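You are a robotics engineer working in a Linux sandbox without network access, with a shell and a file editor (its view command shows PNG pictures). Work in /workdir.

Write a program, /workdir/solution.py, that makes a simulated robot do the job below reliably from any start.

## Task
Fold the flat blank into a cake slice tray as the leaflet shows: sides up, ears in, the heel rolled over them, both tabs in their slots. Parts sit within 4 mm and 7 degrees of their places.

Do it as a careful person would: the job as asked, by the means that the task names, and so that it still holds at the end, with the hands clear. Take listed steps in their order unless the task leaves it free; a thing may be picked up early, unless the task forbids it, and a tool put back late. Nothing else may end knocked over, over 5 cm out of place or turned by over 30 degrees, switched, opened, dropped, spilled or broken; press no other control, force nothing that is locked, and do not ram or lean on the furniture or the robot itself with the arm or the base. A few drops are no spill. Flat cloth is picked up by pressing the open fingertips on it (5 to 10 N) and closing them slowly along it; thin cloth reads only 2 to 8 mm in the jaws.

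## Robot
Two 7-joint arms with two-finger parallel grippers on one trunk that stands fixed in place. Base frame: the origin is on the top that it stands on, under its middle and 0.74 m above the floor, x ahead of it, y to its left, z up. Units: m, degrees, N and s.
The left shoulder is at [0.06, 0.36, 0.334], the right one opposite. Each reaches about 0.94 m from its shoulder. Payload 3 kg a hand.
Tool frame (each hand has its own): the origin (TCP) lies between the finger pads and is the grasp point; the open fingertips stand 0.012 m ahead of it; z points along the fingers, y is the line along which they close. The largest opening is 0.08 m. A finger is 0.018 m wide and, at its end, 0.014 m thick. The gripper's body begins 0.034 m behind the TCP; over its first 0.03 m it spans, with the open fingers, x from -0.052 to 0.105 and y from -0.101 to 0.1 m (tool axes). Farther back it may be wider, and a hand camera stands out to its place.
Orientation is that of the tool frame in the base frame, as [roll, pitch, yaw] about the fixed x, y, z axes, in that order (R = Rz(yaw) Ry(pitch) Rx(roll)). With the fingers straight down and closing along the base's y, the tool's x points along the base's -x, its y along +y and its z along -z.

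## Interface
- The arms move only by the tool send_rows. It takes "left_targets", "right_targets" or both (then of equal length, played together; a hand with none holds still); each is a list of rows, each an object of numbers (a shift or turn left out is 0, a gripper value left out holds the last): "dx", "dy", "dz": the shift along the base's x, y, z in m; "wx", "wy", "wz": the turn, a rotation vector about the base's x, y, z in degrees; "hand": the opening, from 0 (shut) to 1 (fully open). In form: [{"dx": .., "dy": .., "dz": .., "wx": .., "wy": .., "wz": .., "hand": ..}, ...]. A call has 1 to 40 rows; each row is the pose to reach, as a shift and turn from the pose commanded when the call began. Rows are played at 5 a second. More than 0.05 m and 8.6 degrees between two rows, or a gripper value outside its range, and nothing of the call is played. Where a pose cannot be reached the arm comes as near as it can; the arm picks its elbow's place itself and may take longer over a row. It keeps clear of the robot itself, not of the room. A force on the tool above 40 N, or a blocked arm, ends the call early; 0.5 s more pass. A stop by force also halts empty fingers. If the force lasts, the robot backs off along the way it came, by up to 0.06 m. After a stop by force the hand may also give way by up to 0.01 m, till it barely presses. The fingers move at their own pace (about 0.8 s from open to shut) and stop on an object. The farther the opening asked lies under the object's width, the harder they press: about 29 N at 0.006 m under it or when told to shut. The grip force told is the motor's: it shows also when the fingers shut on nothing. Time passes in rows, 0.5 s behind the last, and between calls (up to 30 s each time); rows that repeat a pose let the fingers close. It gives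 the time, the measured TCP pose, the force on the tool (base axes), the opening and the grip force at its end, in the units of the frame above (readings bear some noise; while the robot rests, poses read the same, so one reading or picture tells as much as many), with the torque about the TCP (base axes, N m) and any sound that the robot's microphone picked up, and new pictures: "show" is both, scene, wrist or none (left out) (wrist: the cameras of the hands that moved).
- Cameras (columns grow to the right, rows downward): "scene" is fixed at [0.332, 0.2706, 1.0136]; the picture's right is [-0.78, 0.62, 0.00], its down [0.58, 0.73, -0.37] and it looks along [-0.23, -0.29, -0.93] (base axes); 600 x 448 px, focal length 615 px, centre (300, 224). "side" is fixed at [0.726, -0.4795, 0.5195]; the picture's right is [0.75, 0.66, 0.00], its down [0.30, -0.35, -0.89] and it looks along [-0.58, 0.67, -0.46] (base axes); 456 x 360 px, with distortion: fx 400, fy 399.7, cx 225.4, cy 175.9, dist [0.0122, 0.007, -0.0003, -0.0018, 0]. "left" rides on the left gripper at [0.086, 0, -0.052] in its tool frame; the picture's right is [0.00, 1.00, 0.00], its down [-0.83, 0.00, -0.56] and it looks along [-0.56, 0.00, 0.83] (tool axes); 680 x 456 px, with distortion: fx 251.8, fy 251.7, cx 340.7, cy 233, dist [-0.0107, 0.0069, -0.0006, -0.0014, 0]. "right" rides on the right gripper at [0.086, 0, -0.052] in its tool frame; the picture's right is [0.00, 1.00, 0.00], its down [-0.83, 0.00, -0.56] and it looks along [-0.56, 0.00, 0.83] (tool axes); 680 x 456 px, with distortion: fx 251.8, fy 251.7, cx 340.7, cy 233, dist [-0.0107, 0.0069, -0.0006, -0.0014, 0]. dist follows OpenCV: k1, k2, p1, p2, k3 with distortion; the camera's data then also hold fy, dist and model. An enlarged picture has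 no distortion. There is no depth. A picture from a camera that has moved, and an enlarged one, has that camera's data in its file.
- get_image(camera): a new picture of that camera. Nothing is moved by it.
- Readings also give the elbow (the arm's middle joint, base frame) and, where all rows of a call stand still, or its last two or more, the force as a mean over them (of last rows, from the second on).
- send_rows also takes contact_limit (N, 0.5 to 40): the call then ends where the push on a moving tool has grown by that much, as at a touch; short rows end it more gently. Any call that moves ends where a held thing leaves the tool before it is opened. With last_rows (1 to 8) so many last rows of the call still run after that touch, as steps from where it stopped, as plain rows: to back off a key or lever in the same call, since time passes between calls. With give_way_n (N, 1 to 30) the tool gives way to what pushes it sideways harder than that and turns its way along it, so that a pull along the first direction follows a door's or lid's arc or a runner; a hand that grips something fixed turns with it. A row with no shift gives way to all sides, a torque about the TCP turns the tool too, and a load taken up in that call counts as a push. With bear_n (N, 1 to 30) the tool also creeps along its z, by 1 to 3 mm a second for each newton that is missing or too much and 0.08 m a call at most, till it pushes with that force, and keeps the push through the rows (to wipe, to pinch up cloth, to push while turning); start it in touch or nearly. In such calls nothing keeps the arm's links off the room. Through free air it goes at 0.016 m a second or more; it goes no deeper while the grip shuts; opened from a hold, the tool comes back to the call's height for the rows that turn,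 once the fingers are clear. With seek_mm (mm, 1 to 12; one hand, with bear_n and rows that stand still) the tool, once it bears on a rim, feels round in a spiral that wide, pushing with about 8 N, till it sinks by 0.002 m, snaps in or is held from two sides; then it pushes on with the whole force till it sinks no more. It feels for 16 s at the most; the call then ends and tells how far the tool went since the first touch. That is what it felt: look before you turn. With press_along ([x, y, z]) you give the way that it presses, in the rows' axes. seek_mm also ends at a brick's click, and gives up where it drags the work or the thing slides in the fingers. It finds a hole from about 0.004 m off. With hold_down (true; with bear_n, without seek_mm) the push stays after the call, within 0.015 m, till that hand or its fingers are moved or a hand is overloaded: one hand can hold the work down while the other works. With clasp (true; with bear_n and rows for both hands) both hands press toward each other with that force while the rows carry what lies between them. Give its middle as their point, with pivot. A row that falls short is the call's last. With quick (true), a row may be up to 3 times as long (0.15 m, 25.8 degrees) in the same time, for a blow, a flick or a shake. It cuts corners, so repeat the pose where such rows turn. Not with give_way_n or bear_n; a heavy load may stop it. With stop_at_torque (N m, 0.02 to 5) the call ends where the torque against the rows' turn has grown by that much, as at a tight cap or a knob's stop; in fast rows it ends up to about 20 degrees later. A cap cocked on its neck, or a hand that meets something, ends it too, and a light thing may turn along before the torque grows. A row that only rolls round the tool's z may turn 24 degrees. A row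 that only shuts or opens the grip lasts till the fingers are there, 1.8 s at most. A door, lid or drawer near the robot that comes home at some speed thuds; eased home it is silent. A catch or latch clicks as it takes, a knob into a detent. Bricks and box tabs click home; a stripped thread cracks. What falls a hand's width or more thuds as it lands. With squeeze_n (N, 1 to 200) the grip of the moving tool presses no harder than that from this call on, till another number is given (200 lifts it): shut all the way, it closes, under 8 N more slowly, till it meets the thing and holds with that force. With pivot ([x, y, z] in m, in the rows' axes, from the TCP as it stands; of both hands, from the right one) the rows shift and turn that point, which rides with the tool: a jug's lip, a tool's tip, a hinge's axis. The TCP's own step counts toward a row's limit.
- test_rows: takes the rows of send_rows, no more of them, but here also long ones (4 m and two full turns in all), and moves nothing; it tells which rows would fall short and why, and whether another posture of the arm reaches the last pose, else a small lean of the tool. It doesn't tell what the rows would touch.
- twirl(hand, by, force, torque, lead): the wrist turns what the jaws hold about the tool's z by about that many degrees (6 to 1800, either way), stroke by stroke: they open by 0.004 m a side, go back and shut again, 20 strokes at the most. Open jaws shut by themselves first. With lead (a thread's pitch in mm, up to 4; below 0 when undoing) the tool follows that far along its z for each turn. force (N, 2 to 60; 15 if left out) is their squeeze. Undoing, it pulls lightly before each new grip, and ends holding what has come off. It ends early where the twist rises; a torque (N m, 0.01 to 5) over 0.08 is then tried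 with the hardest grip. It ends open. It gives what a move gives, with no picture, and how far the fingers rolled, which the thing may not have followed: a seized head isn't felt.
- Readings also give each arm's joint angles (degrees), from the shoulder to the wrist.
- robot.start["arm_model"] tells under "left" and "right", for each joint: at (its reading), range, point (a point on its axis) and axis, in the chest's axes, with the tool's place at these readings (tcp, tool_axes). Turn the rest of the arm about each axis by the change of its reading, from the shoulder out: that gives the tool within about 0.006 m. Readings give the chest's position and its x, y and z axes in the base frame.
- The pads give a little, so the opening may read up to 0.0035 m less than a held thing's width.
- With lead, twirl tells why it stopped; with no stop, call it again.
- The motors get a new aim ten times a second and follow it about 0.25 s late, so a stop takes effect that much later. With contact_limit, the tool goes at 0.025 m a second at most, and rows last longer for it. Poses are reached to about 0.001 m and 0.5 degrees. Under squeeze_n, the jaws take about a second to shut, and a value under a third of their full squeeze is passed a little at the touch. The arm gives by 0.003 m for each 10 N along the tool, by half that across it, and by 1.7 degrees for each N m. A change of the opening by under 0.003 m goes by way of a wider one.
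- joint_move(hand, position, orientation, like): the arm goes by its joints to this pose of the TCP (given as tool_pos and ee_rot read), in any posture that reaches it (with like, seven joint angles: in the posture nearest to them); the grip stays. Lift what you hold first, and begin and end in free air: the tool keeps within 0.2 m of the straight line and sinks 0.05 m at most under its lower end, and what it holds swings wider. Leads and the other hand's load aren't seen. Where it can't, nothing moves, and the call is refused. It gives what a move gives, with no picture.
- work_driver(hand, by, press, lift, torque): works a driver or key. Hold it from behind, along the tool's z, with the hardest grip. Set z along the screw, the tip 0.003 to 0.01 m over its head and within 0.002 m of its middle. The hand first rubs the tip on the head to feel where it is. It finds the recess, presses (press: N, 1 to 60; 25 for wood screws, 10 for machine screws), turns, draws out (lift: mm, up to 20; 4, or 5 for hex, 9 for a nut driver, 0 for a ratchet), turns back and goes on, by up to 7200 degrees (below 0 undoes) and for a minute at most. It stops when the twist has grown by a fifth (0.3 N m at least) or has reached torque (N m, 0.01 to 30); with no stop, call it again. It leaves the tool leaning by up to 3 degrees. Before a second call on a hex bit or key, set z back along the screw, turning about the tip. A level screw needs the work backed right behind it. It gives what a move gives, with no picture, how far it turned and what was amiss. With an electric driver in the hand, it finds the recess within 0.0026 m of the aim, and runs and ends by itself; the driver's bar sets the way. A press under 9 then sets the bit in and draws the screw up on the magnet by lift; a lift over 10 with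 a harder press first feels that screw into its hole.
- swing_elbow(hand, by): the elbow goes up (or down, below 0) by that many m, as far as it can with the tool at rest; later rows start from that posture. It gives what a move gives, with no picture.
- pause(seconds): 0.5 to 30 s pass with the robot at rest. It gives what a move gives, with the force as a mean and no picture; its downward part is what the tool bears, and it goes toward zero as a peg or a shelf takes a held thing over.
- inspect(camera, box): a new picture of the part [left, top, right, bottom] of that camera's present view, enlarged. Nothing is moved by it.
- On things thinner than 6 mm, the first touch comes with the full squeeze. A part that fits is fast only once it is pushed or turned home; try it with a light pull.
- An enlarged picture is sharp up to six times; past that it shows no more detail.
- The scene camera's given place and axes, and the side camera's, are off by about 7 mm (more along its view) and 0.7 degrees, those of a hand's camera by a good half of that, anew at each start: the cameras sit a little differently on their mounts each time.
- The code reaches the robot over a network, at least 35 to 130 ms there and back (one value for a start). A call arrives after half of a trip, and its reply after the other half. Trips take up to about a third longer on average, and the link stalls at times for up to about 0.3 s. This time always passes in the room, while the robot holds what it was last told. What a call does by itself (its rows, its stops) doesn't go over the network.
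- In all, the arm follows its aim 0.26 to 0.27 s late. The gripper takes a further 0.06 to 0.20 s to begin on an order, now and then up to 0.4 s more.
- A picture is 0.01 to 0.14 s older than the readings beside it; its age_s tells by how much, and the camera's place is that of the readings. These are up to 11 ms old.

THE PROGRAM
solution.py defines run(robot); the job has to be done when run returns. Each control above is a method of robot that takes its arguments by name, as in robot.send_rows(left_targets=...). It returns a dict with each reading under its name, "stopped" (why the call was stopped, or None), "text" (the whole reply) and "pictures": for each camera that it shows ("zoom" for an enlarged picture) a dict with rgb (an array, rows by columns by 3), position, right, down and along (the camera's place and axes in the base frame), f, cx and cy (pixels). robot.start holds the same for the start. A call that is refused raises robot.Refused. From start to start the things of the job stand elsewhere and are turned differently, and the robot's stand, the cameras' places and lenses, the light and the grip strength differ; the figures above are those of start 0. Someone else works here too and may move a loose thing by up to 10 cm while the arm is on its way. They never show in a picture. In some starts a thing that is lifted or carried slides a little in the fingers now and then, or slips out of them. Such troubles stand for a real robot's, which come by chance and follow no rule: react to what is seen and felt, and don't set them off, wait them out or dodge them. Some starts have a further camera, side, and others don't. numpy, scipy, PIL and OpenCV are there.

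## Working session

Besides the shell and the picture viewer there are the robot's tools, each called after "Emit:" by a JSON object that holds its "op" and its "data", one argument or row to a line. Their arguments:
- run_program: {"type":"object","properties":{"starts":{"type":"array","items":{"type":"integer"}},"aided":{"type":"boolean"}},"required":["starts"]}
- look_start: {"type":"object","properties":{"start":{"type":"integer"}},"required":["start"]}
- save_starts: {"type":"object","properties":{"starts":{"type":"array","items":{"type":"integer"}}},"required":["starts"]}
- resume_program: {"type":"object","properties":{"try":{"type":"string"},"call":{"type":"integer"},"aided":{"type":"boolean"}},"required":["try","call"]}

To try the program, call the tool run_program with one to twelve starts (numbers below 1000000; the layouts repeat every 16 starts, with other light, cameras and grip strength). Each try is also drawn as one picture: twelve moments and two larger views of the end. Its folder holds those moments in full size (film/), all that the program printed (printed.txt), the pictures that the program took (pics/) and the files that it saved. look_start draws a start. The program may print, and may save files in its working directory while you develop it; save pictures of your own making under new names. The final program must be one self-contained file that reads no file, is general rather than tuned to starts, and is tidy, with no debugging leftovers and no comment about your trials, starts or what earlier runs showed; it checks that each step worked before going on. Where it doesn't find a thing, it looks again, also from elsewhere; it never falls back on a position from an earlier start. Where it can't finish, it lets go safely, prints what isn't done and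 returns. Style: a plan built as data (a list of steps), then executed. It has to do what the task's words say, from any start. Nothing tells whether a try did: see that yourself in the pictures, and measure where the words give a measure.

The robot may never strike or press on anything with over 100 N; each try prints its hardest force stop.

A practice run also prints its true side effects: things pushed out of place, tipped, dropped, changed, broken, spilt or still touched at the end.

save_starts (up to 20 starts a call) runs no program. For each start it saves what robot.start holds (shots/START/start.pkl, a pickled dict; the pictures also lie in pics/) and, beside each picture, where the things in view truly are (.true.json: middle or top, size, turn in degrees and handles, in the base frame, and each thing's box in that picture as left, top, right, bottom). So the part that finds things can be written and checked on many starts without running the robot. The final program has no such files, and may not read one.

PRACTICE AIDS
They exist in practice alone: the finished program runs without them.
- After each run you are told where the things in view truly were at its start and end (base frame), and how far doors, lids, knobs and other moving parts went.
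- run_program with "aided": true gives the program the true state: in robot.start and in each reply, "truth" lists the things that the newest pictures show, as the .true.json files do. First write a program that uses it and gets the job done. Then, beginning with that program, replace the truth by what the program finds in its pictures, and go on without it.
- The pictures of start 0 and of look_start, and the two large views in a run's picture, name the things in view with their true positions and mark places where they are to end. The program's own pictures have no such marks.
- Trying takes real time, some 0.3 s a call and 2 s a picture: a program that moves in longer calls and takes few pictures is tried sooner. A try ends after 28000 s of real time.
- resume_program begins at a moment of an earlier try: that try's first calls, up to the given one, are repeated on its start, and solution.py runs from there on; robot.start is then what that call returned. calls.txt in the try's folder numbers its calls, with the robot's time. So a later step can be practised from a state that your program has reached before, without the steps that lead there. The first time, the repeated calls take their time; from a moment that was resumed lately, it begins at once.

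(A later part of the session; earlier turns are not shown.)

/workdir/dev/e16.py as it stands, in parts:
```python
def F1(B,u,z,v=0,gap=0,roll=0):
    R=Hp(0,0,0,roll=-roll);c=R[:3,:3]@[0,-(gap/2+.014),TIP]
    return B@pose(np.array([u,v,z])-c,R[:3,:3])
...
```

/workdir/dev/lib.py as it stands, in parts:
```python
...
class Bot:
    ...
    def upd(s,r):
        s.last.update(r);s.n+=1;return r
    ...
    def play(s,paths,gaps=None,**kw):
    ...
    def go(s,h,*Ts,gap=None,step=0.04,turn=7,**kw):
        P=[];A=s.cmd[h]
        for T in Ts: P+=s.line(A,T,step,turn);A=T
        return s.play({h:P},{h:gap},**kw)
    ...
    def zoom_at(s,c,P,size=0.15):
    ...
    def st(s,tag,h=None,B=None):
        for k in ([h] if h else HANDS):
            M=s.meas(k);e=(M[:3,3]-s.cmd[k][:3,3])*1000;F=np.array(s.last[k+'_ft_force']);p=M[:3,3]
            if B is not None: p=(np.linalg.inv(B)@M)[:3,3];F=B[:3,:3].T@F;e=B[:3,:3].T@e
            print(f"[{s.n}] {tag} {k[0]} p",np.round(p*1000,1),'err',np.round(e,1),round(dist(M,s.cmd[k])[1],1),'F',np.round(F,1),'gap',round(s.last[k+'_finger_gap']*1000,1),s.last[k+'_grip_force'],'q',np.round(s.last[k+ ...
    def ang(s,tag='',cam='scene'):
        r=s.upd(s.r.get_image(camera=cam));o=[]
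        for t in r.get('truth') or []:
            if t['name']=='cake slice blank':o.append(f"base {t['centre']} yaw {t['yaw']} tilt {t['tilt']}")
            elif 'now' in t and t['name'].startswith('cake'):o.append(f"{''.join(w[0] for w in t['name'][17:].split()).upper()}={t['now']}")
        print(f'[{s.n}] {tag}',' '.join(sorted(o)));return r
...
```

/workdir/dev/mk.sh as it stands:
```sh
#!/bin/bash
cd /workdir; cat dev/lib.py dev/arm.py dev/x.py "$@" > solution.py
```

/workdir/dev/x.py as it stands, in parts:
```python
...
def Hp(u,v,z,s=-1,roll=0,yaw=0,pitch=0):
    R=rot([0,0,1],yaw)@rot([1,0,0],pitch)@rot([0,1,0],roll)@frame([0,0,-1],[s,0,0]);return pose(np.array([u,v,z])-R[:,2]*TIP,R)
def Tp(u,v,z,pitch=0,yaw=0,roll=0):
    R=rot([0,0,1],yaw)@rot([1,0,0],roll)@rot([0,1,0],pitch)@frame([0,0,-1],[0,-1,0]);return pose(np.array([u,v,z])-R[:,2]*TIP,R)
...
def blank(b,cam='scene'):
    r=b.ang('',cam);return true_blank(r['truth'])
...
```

View /workdir/view/a.png

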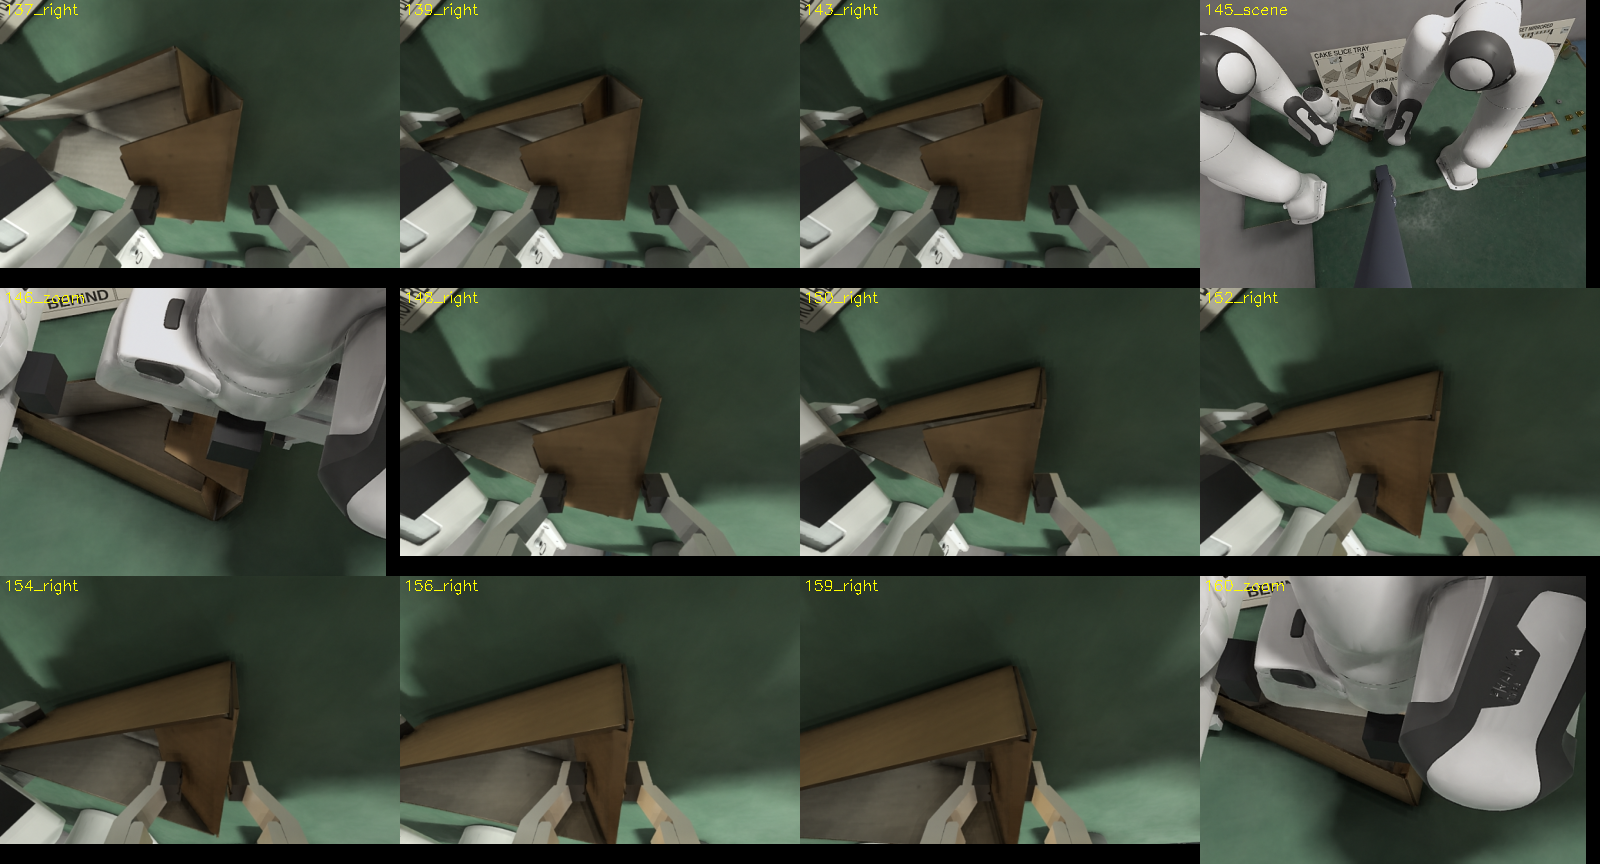

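```bash
cd /workdir
tail -3 runs/037*/calls.txt
cat > dev/e17.py <<'EOF'
def run(robot):
    b=Bot(robot);H,T='right','left'
    B=blank(b,'right')
    for u,z,g in((.0045,.024,.013),(.003,.022,.009),(.002,.022,.005),(.002,.022,.0)):
        r=b.play({H:[B@Hp(u,0,z)]*4},{H:g});b.st('pinch',H,B);b.ang('','right')
    b.zoom_at('right',B@[.0,0,0.02,1],.12)
    b.play({H:[b.cmd[H]]*4},{H:.03});b.ang('open','right')
    while b.go(H,B@Hp(0,0,.09))['stopped']:pass
    b.ang('up','right')
    b.play({T:[b.cmd[T]]*4},{T:.06});b.ang('T open','right')
    while b.go(T,B@Tp(.17,0,.1))['stopped']:pass
    b.upd(robot.pause(seconds=5));b.ang('end','right')
    b.zoom_at('left',B@[.02,0,0.02,1],.15)
    b.zoom_at('right',B@[.02,0,0.02,1],.15)
EOF
dev/mk.sh dev/e17.py
```

```text
125 190.1 s send_rows
126 190.2 s get_image
127 190.2 s inspect
```

Emit:
{"op": "resume_program", "data": {
  "try": "037_start12",
  "call": 126,
  "aided": true
}}

```text
start 12: the program ran to its end; ended at 210 s after 21 calls; force stops 0; side effects: none; picture: runs/038_start12/film.png
truly, at the start (base frame, m): cake slice blank middle [0.219, 0.007, 0.001], turned -61.0 degrees; leaflet middle [0.525, -0.005, 0.133], turned -90.0 degrees
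truly, at the end (base frame, m): cake slice blank middle [0.312, 0.11, 0.001], turned -19.0 degrees; cake slice blank wall top middle [0.284, 0.031, 0.061], turned to 85.7 degrees (shut 90.0, open 0.0); cake slice blank inner wall middle [0.285, 0.033, 0.033], turned to 93.6 degrees (shut 90.0, open 0.0); cake slice blank heel wall middle [0.283, 0.028, 0.031], turned to 91.3 degrees (shut 90.0, open 0.0); cake slice blank left ear middle [0.25, 0.042, 0.032], turned to 107.0 degrees (shut 107.0, open 0.0); cake slice blank right ear middle [0.318, 0.018, 0.032], turned to 107.0 degrees (shut 107.0, open 0.0); cake slice blank right side middle [0.343, 0.101, 0.031], turned to 83.9 degrees (shut 90.0, open 0.0); cake slice blank left side middle [0.283, 0.122, 0.031], turned to 83.9 degrees (shut 90.0, open 0.0); leaflet middle [0.525, -0.005, 0.133], turned -90.0 degrees
truly, parts that move: cake slice blank inner wall turns from 90 (shut) to 0 (open) degrees: 18.9 at the start, 16.2 to 94.3 on the way, 93.6 at the end; cake slice blank wall top turns from 90 (shut) to 0 (open) degrees: 76.2 at the start, 71.8 to 106.2 on the way, 85.7 at the end; cake slice blank heel wall turns from 90 (shut) to 0 (open) degrees: 66.7 at the start, 63 to 91.3 on the way, 91.3 at the end; cake slice blank left ear turns from 107 (shut) to 0 (open) degrees: 92.5 at the start, 92.5 to 107 on the way, 107 at the end; cake slice blank right ear turns from 107 (shut) to 0 (open) degrees: 93.6 at the start, 93.6 to 107.5 on the way, 107 at the end; cake slice blank left side turns from 90 (shut) to 0 (open) degrees: 63.6 at the start, 63.1 to 90.1 on the way, 83.9 at the end; cake slice blank right side turns from 90 (shut) to 0 (open) degrees: 65.6 at the start, 65.6 to 92 on the way,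 83.9 at the end
[1]  HW=89.9 IW=56.1 LE=107.0 LS=90.1 RE=107.5 RS=91.7 WT=105.9 base [0.313, 0.11, 0.001] yaw -20.0 tilt 0
[2] pinch r p [ 6.1  1.2 41.3] err [1.6 1.2 5.1] 0.7 F [-0.8  5.  16. ] gap 15.3 16.5 q [ 48  21  10 145 -14  14 -90]
[3]  HW=89.5 IW=60.9 LE=106.9 LS=90.0 RE=107.0 RS=91.8 WT=102.5 base [0.313, 0.11, 0.001] yaw -20.0 tilt 0
[4] pinch r p [ 5.6  1.3 41.3] err [2.6 1.3 7.1] 1.0 F [ 0.6  6.2 18.8] gap 13.9 27.4 q [ 48  21  10 145 -14  13 -90]
[5]  HW=89.7 IW=70.7 LE=107.0 LS=90.0 RE=107.2 RS=91.7 WT=94.9 base [0.313, 0.11, 0.001] yaw -20.0 tilt 0
[6] pinch r p [ 5.1  1.5 41.2] err [3.1 1.5 7. ] 1.4 F [-2.1  6.5 21.4] gap 12.6 44.0 q [ 48  21   9 145 -14  13 -89]
[7]  HW=89.9 IW=80.2 LE=107.0 LS=90.1 RE=107.5 RS=91.7 WT=87.7 base [0.313, 0.11, 0.001] yaw -20.0 tilt 0
[8] pinch r p [ 4.2  1.3 41.4] err [2.2 1.3 7.2] 1.4 F [-3.2  5.5 20.6] gap 11.2 43.9 q [ 48  21   9 146 -14  13 -89]
[9]  HW=89.9 IW=87.6 LE=107.0 LS=90.1 RE=107.5 RS=91.7 WT=82.5 base [0.313, 0.11, 0.001] yaw -20.0 tilt 0
[12] open HW=89.5 IW=94.3 LE=106.9 LS=90.0 RE=107.0 RS=91.8 WT=85.0 base [0.313, 0.11, 0.001] yaw -20.0 tilt 0
[14] up HW=89.5 IW=93.8 LE=106.9 LS=90.0 RE=107.0 RS=91.8 WT=85.4 base [0.313, 0.11, 0.001] yaw -20.0 tilt 0
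[16] T open HW=91.3 IW=93.6 LE=107.0 LS=83.9 RE=107.0 RS=83.9 WT=85.7 base [0.312, 0.11, 0.001] yaw -19.0 tilt 0
[19] end HW=91.3 IW=93.6 LE=107.0 LS=83.9 RE=107.0 RS=83.9 WT=85.7 base [0.312, 0.11, 0.001] yaw -19.0 tilt 0
```

```bash
cd /workdir; python3 dev/m.py last 4 400 -8:
```

```text
/workdir/runs/038_start12 ['169_right.png', '170_zoom.png', '172_right.png', '175_right.png', '177_right.png', '180_right.png', '181_zoom.png', '182_zoom.png']
```

View /workdir/view/a.png

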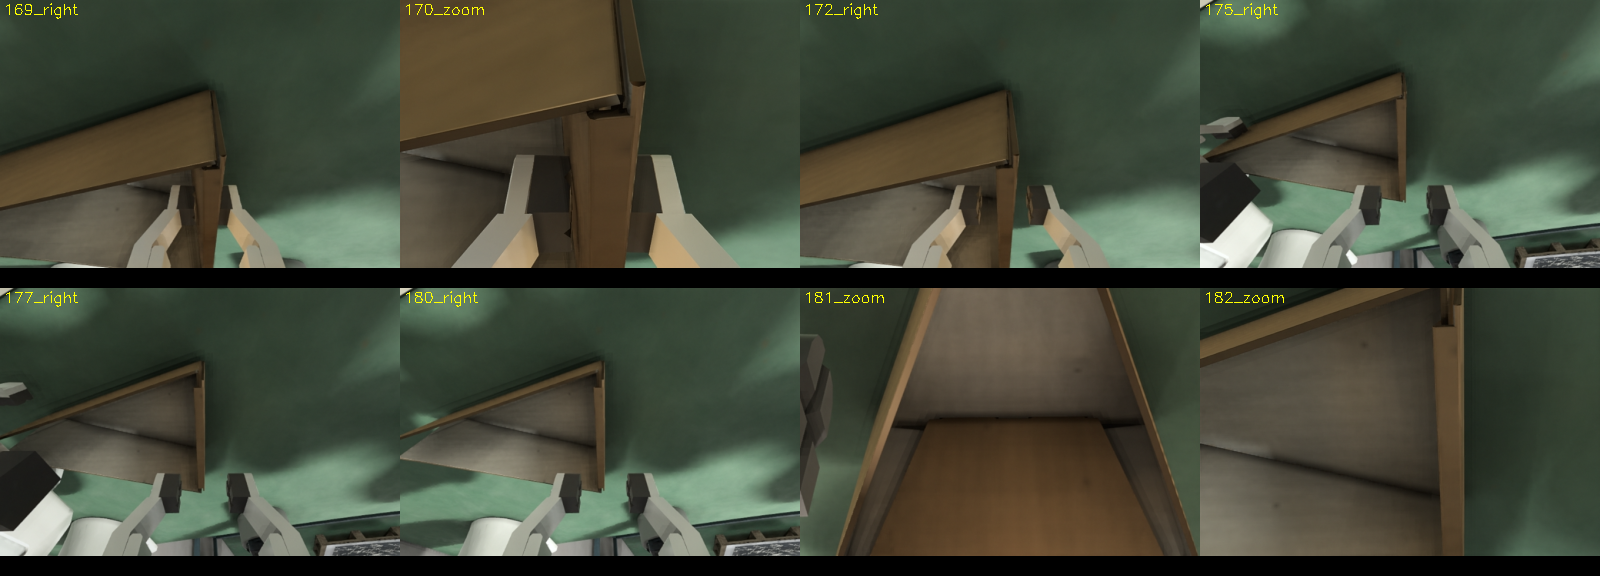

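```bash
cd /workdir && ls && ls dev && cat dev/lib.py
```

```text
dev
pics
runs
shots
solution.py
start0
view
arm.py
base.py
dry.py
e1.py
e10.py
e11.py
e12.py
e13.py
e14.py
e15.py
e16.py
e17.py
e2.py
e3.py
e4.py
e5.py
e6.py
e7.py
e8.py
e9.py
geo.py
kin.py
lib.py
m.py
mk.sh
model12.py
p.sh
rect.py
x.py
import numpy as np, cv2
from scipy.spatial.transform import Rotation as Rot
np.set_printoptions(precision=4,suppress=True,linewidth=200)
HANDS=('left','right')
def unit(v):
    v=np.asarray(v,float); return v/np.linalg.norm(v)
def rot(axis,deg): return Rot.from_rotvec(unit(axis)*np.radians(deg)).as_matrix()
def pose(p,R=np.eye(3)):
    T=np.eye(4);T[:3,:3]=R;T[:3,3]=p;return T
def frame(z,y):
    z=unit(z);y=unit(np.asarray(y,float)-z*np.dot(y,z));return np.column_stack([np.cross(y,z),y,z])
def about(point,axis,deg):
    R=rot(axis,deg);point=np.asarray(point,float);return pose(point-R@point,R)
def shifted(T,d):
    T=T.copy();T[:3,3]+=d;return T
def lerp(A,B,s):
    w=Rot.from_matrix(B[:3,:3]@A[:3,:3].T).as_rotvec()
    return pose(A[:3,3]*(1-s)+B[:3,3]*s,Rot.from_rotvec(w*s).as_matrix()@A[:3,:3])
def dist(A,B):
    return np.linalg.norm(A[:3,3]-B[:3,3]),np.degrees(Rot.from_matrix(B[:3,:3]@A[:3,:3].T).magnitude())
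def rpy(T): return Rot.from_matrix(T[:3,:3]).as_euler('xyz',degrees=True)
class Bot:
    def __init__(s,robot):
        s.r=robot;s.last=dict(robot.start);s.cmd={h:s.meas(h) for h in HANDS};s.n=0
        s.grip={h:None for h in HANDS}
    def meas(s,h):
        return pose(s.last[h+'_tool_pos'],Rot.from_euler('xyz',s.last[h+'_ee_rot'],degrees=True).as_matrix())
    def upd(s,r):
        s.last.update(r);s.n+=1;return r
    def rows(s,h,Ts,gs):
        out=[];C=s.cmd[h]
        for T,g in zip(Ts,gs):
            d=T[:3,3]-C[:3,3];w=np.degrees(Rot.from_matrix(T[:3,:3]@C[:3,:3].T).as_rotvec())
            r=dict(dx=d[0],dy=d[1],dz=d[2],wx=w[0],wy=w[1],wz=w[2]);r={k:float(v) for k,v in r.items()}
            if g is not None:r['hand']=float(np.clip(g/0.08,0,1))
            out.append(r)
        return out
    def play(s,paths,gaps=None,**kw):
        gaps=gaps or {}
        n=max(len(v) for v in paths.values())
        paths={h:list(v)+[v[-1]]*(n-len(v)) for h,v in paths.items()}
        G={h:(list(gaps[h])+[gaps[h][-1]]*(n-len(gaps[h])) if isinstance(gaps.get(h),(list,np.ndarray)) else [gaps.get(h)]*n) for h in paths}
        for i in range(0,n,40):
            a={h+'_targets':s.rows(h,v[i:i+40],G[h][i:i+40]) for h,v in paths.items()}
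            r=s.upd(s.r.send_rows(**a,**kw))
            for h,v in paths.items(): s.cmd[h]=v[i:i+40][-1].copy()
            extra=[l for l in r['text'].split('\n') if not l.startswith(('left_','right_','time','chest','right joints','left joints','head pan','stops so far','stopped in'))]
            if extra or r['stopped']: print('   !',s.n,r['stopped'],extra)
            if r['stopped'] or 'bear_n' in kw:
                for h in paths: s.cmd[h]=s.meas(h)
            if r['stopped']: return r
        return r
    def line(s,A,B,step=0.04,turn=7):
        d,a=dist(A,B);n=max(1,int(np.ceil(max(d/step,a/turn)-1e-9)))
        return [lerp(A,B,(i+1)/n) for i in range(n)]
    def go(s,h,*Ts,gap=None,step=0.04,turn=7,**kw):
        P=[];A=s.cmd[h]
        for T in Ts: P+=s.line(A,T,step,turn);A=T
        return s.play({h:P},{h:gap},**kw)
    def jm(s,h,T,like=None):
        kw={} if like is None else dict(like=[float(x) for x in like])
        r=s.upd(s.r.joint_move(hand=h,position=[float(x) for x in T[:3,3]],orientation=[float(x) for x in rpy(T)],**kw));s.cmd[h]=s.meas(h);return r
    def pic(s,c):
        r=s.upd(s.r.get_image(camera=c));return r['pictures'][c]
    def zoom(s,c,box):
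        r=s.upd(s.r.inspect(camera=c,box=[int(x) for x in box]));return r['pictures']['zoom']
    def zoom_at(s,c,P,size=0.15):
        if c in HANDS:
            T=s.meas(c);pic=dict(s.r.start['pictures'][c]) if c in s.r.start.get('pictures',{}) else dict(f=252,cx=340,cy=230)
            pic.update(position=(T@[.086,0,-.052,1])[:3],right=T[:3,:3]@[0,1,0],down=T[:3,:3]@[-.827,0,-.562],along=T[:3,:3]@[-.562,0,.827]);W,H=680,456
        else:
            if not hasattr(s,'fixed'): s.fixed={}
            if c not in s.fixed: s.fixed[c]=s.r.start['pictures'][c] if c in s.r.start.get('pictures',{}) else s.pic(c)
            pic=s.fixed[c];H,W=pic['rgb'].shape[:2]
        d=np.asarray(P)[:3]-pic['position'];z=d@pic['along'];x=pic['cx']+pic['f']*(d@pic['right'])/z;y=pic['cy']+pic['f']*(d@pic['down'])/z
        w=min(size/2*pic['f']/z,W/2);hh=w*H/W
        x=np.clip(x,w,W-w);y=np.clip(y,hh,H-hh)
        return s.zoom(c,[x-w,y-hh,x+w,y+hh])
    def st(s,tag,h=None,B=None):
        for k in ([h] if h else HANDS):
            M=s.meas(k);e=(M[:3,3]-s.cmd[k][:3,3])*1000;F=np.array(s.last[k+'_ft_force']);p=M[:3,3]
            if B is not None: p=(np.linalg.inv(B)@M)[:3,3];F=B[:3,:3].T@F;e=B[:3,:3].T@e
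            print(f"[{s.n}] {tag} {k[0]} p",np.round(p*1000,1),'err',np.round(e,1),round(dist(M,s.cmd[k])[1],1),'F',np.round(F,1),'gap',round(s.last[k+'_finger_gap']*1000,1),s.last[k+'_grip_force'],'q',np.round(s.last[k+'_joint angles']).astype(int))
    def ang(s,tag='',cam='scene'):
        r=s.upd(s.r.get_image(camera=cam));o=[]
        for t in r.get('truth') or []:
            if t['name']=='cake slice blank':o.append(f"base {t['centre']} yaw {t['yaw']} tilt {t['tilt']}")
            elif 'now' in t and t['name'].startswith('cake'):o.append(f"{''.join(w[0] for w in t['name'][17:].split()).upper()}={t['now']}")
        print(f'[{s.n}] {tag}',' '.join(sorted(o)));return r
def true_blank(truth):
    t=[t for t in truth if t['name']=='cake slice blank'][0]
    R=rot([0,0,1],t['yaw']+90);return pose(np.array([*t['centre'][:2],0])-R@[0.0875,0,0],R)
```

```bash
cd /workdir && cat dev/arm.py dev/x.py
```

```text
def chain(*capsules):
    """Spheres (x, y, z, r) along capsules (one end, other end, r)."""
    out = []
    for a, b, r in capsules:
        n = int(np.ceil(np.linalg.norm(np.subtract(b, a)) / (0.8 * r))) + 1
        out += [[*p, r] for p in np.linspace(a, b, n)]
    return np.array(out)


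def apart(A, B):
    """Least distance between two sets of spheres, for each leading index."""
    d = np.linalg.norm(A[..., :, None, :3] - B[..., None, :, :3], axis=-1)
    return (d - A[..., :, None, 3] - B[..., None, :, 3]).min(axis=(-1, -2))


HAND = chain(((0, 0, -.15), (0, 0, -.135), .045), ((0, -.07, -.128), (0, .07, -.128), .025),
             ((0, -.082, -.056), (0, .082, -.056), .024), ((0, -.08, -.09), (0, .08, -.09), .025),
             ((-.04, 0, -.06), (-.04, 0, -.072), .021), ((.03, 0, -.094), (.07, 0, -.077), .011),
             ((.089, 0, -.069), (.089, 0, -.069), .02), ((0, -.045, -.01), (0, .045, -.01), .016))
POLE = chain(((0, 0, .01), (0, 0, .04), .05), ((-.07, 0, .1), (.05, 0, .1), .03),
             ((0, 0, .1), (-.18, 0, .85), .022), ((-.12, 0, .88), (-.08, 0, .88), .06))


class Arm:
    """Kinematics and outline of one arm; q is an array (..., 7) of joint angles in radians."""

    def __init__(self, model, chest, side):
        self.at = np.radians(model['at'])
        self.lo, self.hi = np.radians(np.array(model['range']).T)
        self.points = np.array(model['point']) + chest
        self.axes = np.array([unit(a) for a in model['axis']])
        self.skew = np.cross(np.eye(3), self.axes[:, None])
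        self.tool = pose(np.array(model['tcp']) + chest, Rot.from_matrix(np.array(model['tool_axes']).T).as_matrix())
        s, (x, y, _) = side, self.points[0]
        upright = {1: chain(((0, -.065, 0), (0, .065, 0), .06), ((0, 0, 0), (0, 0, .22), .06)),
                   2: chain(((0, 0, .22), (.0825, .03 * s, .316), .06)),
                   3: chain(((.0825, -.06, .316), (.0825, .06, .316), .055), ((.0825, -.03 * s, .316), (0, 0, .42), .056)),
                   4: chain(((0, 0, .42), (0, .01 * s, .48), .056), ((0, .04 * s, .52), (0, .08 * s, .59), .038),
                            ((0, .085 * s, .6), (0, .08 * s, .7), .046)),
                   5: chain(((0, 0, .7), (0, .05 * s, .7), .05), ((0, 0, .7), (-.088, 0, .7), .048),
                            ((-.088, 0, .675), (-.088, 0, .76), .046))}
        zero = self.links(np.zeros(7))
        parts = [(k, np.linalg.inv(zero[k]) @ pose(self.points[0]), S) for k, S in upright.items()] + [(6, self.tool, HAND)]
        self.link = np.concatenate([[k] * len(S) for k, _, S in parts])
        self.centres = np.vstack([np.c_[S[:, :3], np.ones(len(S))] @ T.T for _, T, S in parts])
        self.radii = np.concatenate([S[:, 3] for _, _, S in parts])
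        self.stand = chain(((x - .06, y, .02), (x - .01, y, .02), .095), ((x, y, .08), (x, y, .3), .068))

    def links(self, q):
        d = (q - self.at)[..., None, None]
        R = np.eye(3) + np.sin(d) * self.skew + (1 - np.cos(d)) * (self.skew @ self.skew)
        E = np.zeros(q.shape + (4, 4))
        E[..., :3, :3], E[..., 3, 3] = R, 1
        E[..., :3, 3] = self.points - (R @ self.points[..., None])[..., 0]
        for i in range(1, 7):
            E[..., i, :, :] = E[..., i - 1, :, :] @ E[..., i, :, :]
        return E

    def place(self, q):
        return self.links(q)[..., 6, :, :] @ self.tool

    def solve(self, q, T, rounds=8):
        """The least joint motion from each q to the pose T, as the rows move the arm, and what is left over."""
        for i in range(rounds + 1):
            E = self.links(q)
            C = E[:, 6] @ self.tool
            e = np.c_[T[..., :3, 3] - C[:, :3, 3], Rot.from_matrix(T[..., :3, :3] @ C[:, :3, :3].transpose(0, 2, 1)).as_rotvec()]
            left = np.linalg.norm(e, axis=1)
            if i == rounds or left.max() < 2e-4:
                return q, left
            a = (E[..., :3, :3] @ self.axes[..., None])[..., 0]
            p = (E[..., :3, :3] @ self.points[..., None])[..., 0] + E[..., :3, 3]
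            J = np.concatenate([np.cross(a, C[:, None, :3, 3] - p), a], axis=2)
            d = (J @ np.linalg.solve(J.transpose(0, 2, 1) @ J + 1e-5 * np.eye(6), e[..., None]))[..., 0]
            q = np.clip(q + d * np.minimum(1, 0.4 / (np.abs(d).max(axis=1, keepdims=True) + 1e-9)), self.lo, self.hi)

    def margin(self, q):
        return np.degrees(np.minimum(q - self.lo, self.hi - q).min(axis=-1))

    def spheres(self, q):
        P = (self.links(q)[..., self.link, :3, :] @ self.centres[..., None])[..., 0]
        return np.concatenate([P, np.broadcast_to(self.radii[:, None], P.shape[:-1] + (1,))], axis=-1)

    def postures(self, T, seeds=400):
        """Clearly different postures that reach the pose T."""
        q = self.lo + (self.hi - self.lo) * np.random.default_rng(0).uniform(.05, .95, (seeds, 7))
        q, left = self.solve(q, T, 40)
        found = []
        for p in sorted(q[(left < 1e-3) & (self.margin(q) > 4)], key=lambda p: -self.margin(p)):
            if all(np.abs(p - other).max() > 0.15 for other in found):
                found.append(p)
        return np.array(found).reshape(-1, 7)

    def follow(self, q, path):
        """Joint angles (start, pose, 7) along a path from each start posture, and each one's least margin in degrees."""
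        track, margin = [], self.margin(q)
        for T in path:
            before = q
            q, left = self.solve(q, T)
            smooth = (left < 1e-3) & (np.abs(q - before).max(axis=1) < 0.6)
            margin = np.minimum(margin, np.where(smooth, self.margin(q), -1))
            track.append(q)
        return np.stack(track, axis=1), margin
def arms(S): return {h:Arm(S['arm_model'][h],np.array(S['chest position']),-1 if h=='left' else 1) for h in HANDS}
def dense(Ts,step=0.03,turn=8):
    P=[Ts[0]]
    for A,B in zip(Ts,Ts[1:]):
        d,a=dist(A,B);n=max(1,int(np.ceil(max(d/step,a/turn))));P+=[lerp(A,B,(i+1)/n) for i in range(n)]
    return P
TIP=0.0122
def Hp(u,v,z,s=-1,roll=0,yaw=0,pitch=0):
    R=rot([0,0,1],yaw)@rot([1,0,0],pitch)@rot([0,1,0],roll)@frame([0,0,-1],[s,0,0]);return pose(np.array([u,v,z])-R[:,2]*TIP,R)
def Tp(u,v,z,pitch=0,yaw=0,roll=0):
    R=rot([0,0,1],yaw)@rot([1,0,0],roll)@rot([0,1,0],pitch)@frame([0,0,-1],[0,-1,0]);return pose(np.array([u,v,z])-R[:,2]*TIP,R)
def back(a,q,path):
    tr,m=a.follow(np.radians([q]),dense(path));return np.degrees(tr[0,-1]),m[0]
def blank(b,cam='scene'):
    r=b.ang('',cam);return true_blank(r['truth'])
def room(a,q):
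    s=a.spheres(q);r=s[...,3]
    c=np.minimum(0.56-(abs(s[...,1])+r).max(-1),(s[...,0]-r).min(-1)+0.18)
    return np.minimum(np.minimum(c,apart(s,POLE)),apart(s[...,a.link>=5,:],a.stand))
def choose(a,path,q0):
    path=dense(path);q=a.postures(path[0],800);tr,m=a.follow(q,path);best=[]
    for t,mm in zip(tr,m):
        if mm<4: continue
        c=room(a,t).min();c2=room(a,np.linspace(q0,t[0],20)).min()
        best.append((min(mm,12,c*600,c2*600)-abs(t[0]-q0).sum()*.5,mm,c,c2,t))
    b=max(best,key=lambda b:b[0]);print('posture',np.round(b[:4],3),np.degrees(b[4][[0,-1]]).round().tolist());return np.degrees(b[4][0])
def heel_keys(s=-1): return [Hp(*k,s) for k in((.02,0,0),(.02,0,.08),(-.08,.08,.04),(-.02,.02,.04),(-.08,-.08,.04),(-.02,-.02,.04),(-.15,0,.03),(-.15,0,0),(-.1,0,.08),(-.03,0,.09),(0,0,.065),(.003,0,.016))]
HA=np.radians(17.3)
def settle(b,h,T,n=2):
    """correct the commanded pose till the measured one is T"""
    for i in range(n):
        e=T[:3,3]-b.meas(h)[:3,3]
        if np.abs(e).max()<.0003:break
        b.go(h,shifted(b.cmd[h],e))
    return b.cmd[h][:3,3]-T[:3,3]
def hover(b,h,T,n=5):
    """bring the measured pose to T from above"""
    b.go(h,shifted(T,[0,0,.0015]),step=.004)
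    for i in range(n):
        e=T[:3,3]-b.meas(h)[:3,3]
        if abs(e[2])<.00025 and i:break
        b.go(h,shifted(b.cmd[h],e*[1,1,.8]))
    return b.cmd[h][:3,3]-T[:3,3]
def down_to(b,h,T):
    b.go(h,shifted(T,[0,0,.0008]),step=.004)
    for i in range(4):
        e=b.meas(h)[2,3]-T[2,3]
        if e<.0004:break
        b.go(h,shifted(b.cmd[h],[0,0,-e*.8]))
def pick_edge(b,h,n,N,rise,tag=''):
    kw=dict(bear_n=N,press_along=[float(x) for x in -n])
    b.play({h:[b.cmd[h]]*8},**kw);z=b.meas(h)[2,3]-TIP;M=b.meas(h)
    D=shifted(b.cmd[h],[0,0,-z-.0006]);b.play({h:[D,D,D]+b.line(D,shifted(D,[0,0,.006]),.001)+b.line(shifted(D,[0,0,.006]),shifted(D,[0,0,rise]),.0016)},**kw)
    print(tag,'touch z',round(z*1000,1),'moved in',round((M[:3,3]-b.meas(h)[:3,3])@n*1000,1),'z',round((b.meas(h)[2,3]-TIP)*1000,1),'F',np.round(b.last[h+'_ft_force'],1))
def ear_path(k,phis,rho=.03,z=.042):
    out=[]
    for f in phis:
        t=np.radians(162.7+f);d=np.array([np.cos(t),np.sin(t)]);n=np.array([-d[1],d[0]])
        c=np.array([0,.056])+rho*d-(np.abs(n)@[.006,.008]+.002)*n
        out.append(Hp(c[0]-.047,k*c[1],z))
    return out
def touch(b,h,n,N=4):
    for i in range(4):
        b.play({h:[b.cmd[h]]*8},bear_n=N,press_along=[float(x) for x in n])
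        if -np.dot(b.last[h+'_ft_force'],n)>N/2:return True
def swing(b,h,n,r,a0,a1,N,rows=20):
    ts=np.radians(np.linspace(a0,a1,rows+1));D=b.cmd[h];m=np.radians(a0*.75+a1*.25) if a0>0 else 0
    b.play({h:[shifted(D,-n*r*(np.cos(t)-np.cos(ts[0]))+[0,0,r*(np.sin(t)-np.sin(ts[0]))]) for t in ts[1:]]},bear_n=N,press_along=[float(x) for x in n*np.cos(m)-[0,0,np.sin(m)]])
def press(b,h,N):
    for i in range(10):
        f=b.last[h+'_ft_force'][2]
        if f>N-2:break
        b.go(h,shifted(b.cmd[h],[0,0,-min(.003,(N-f)/4000)]))
```

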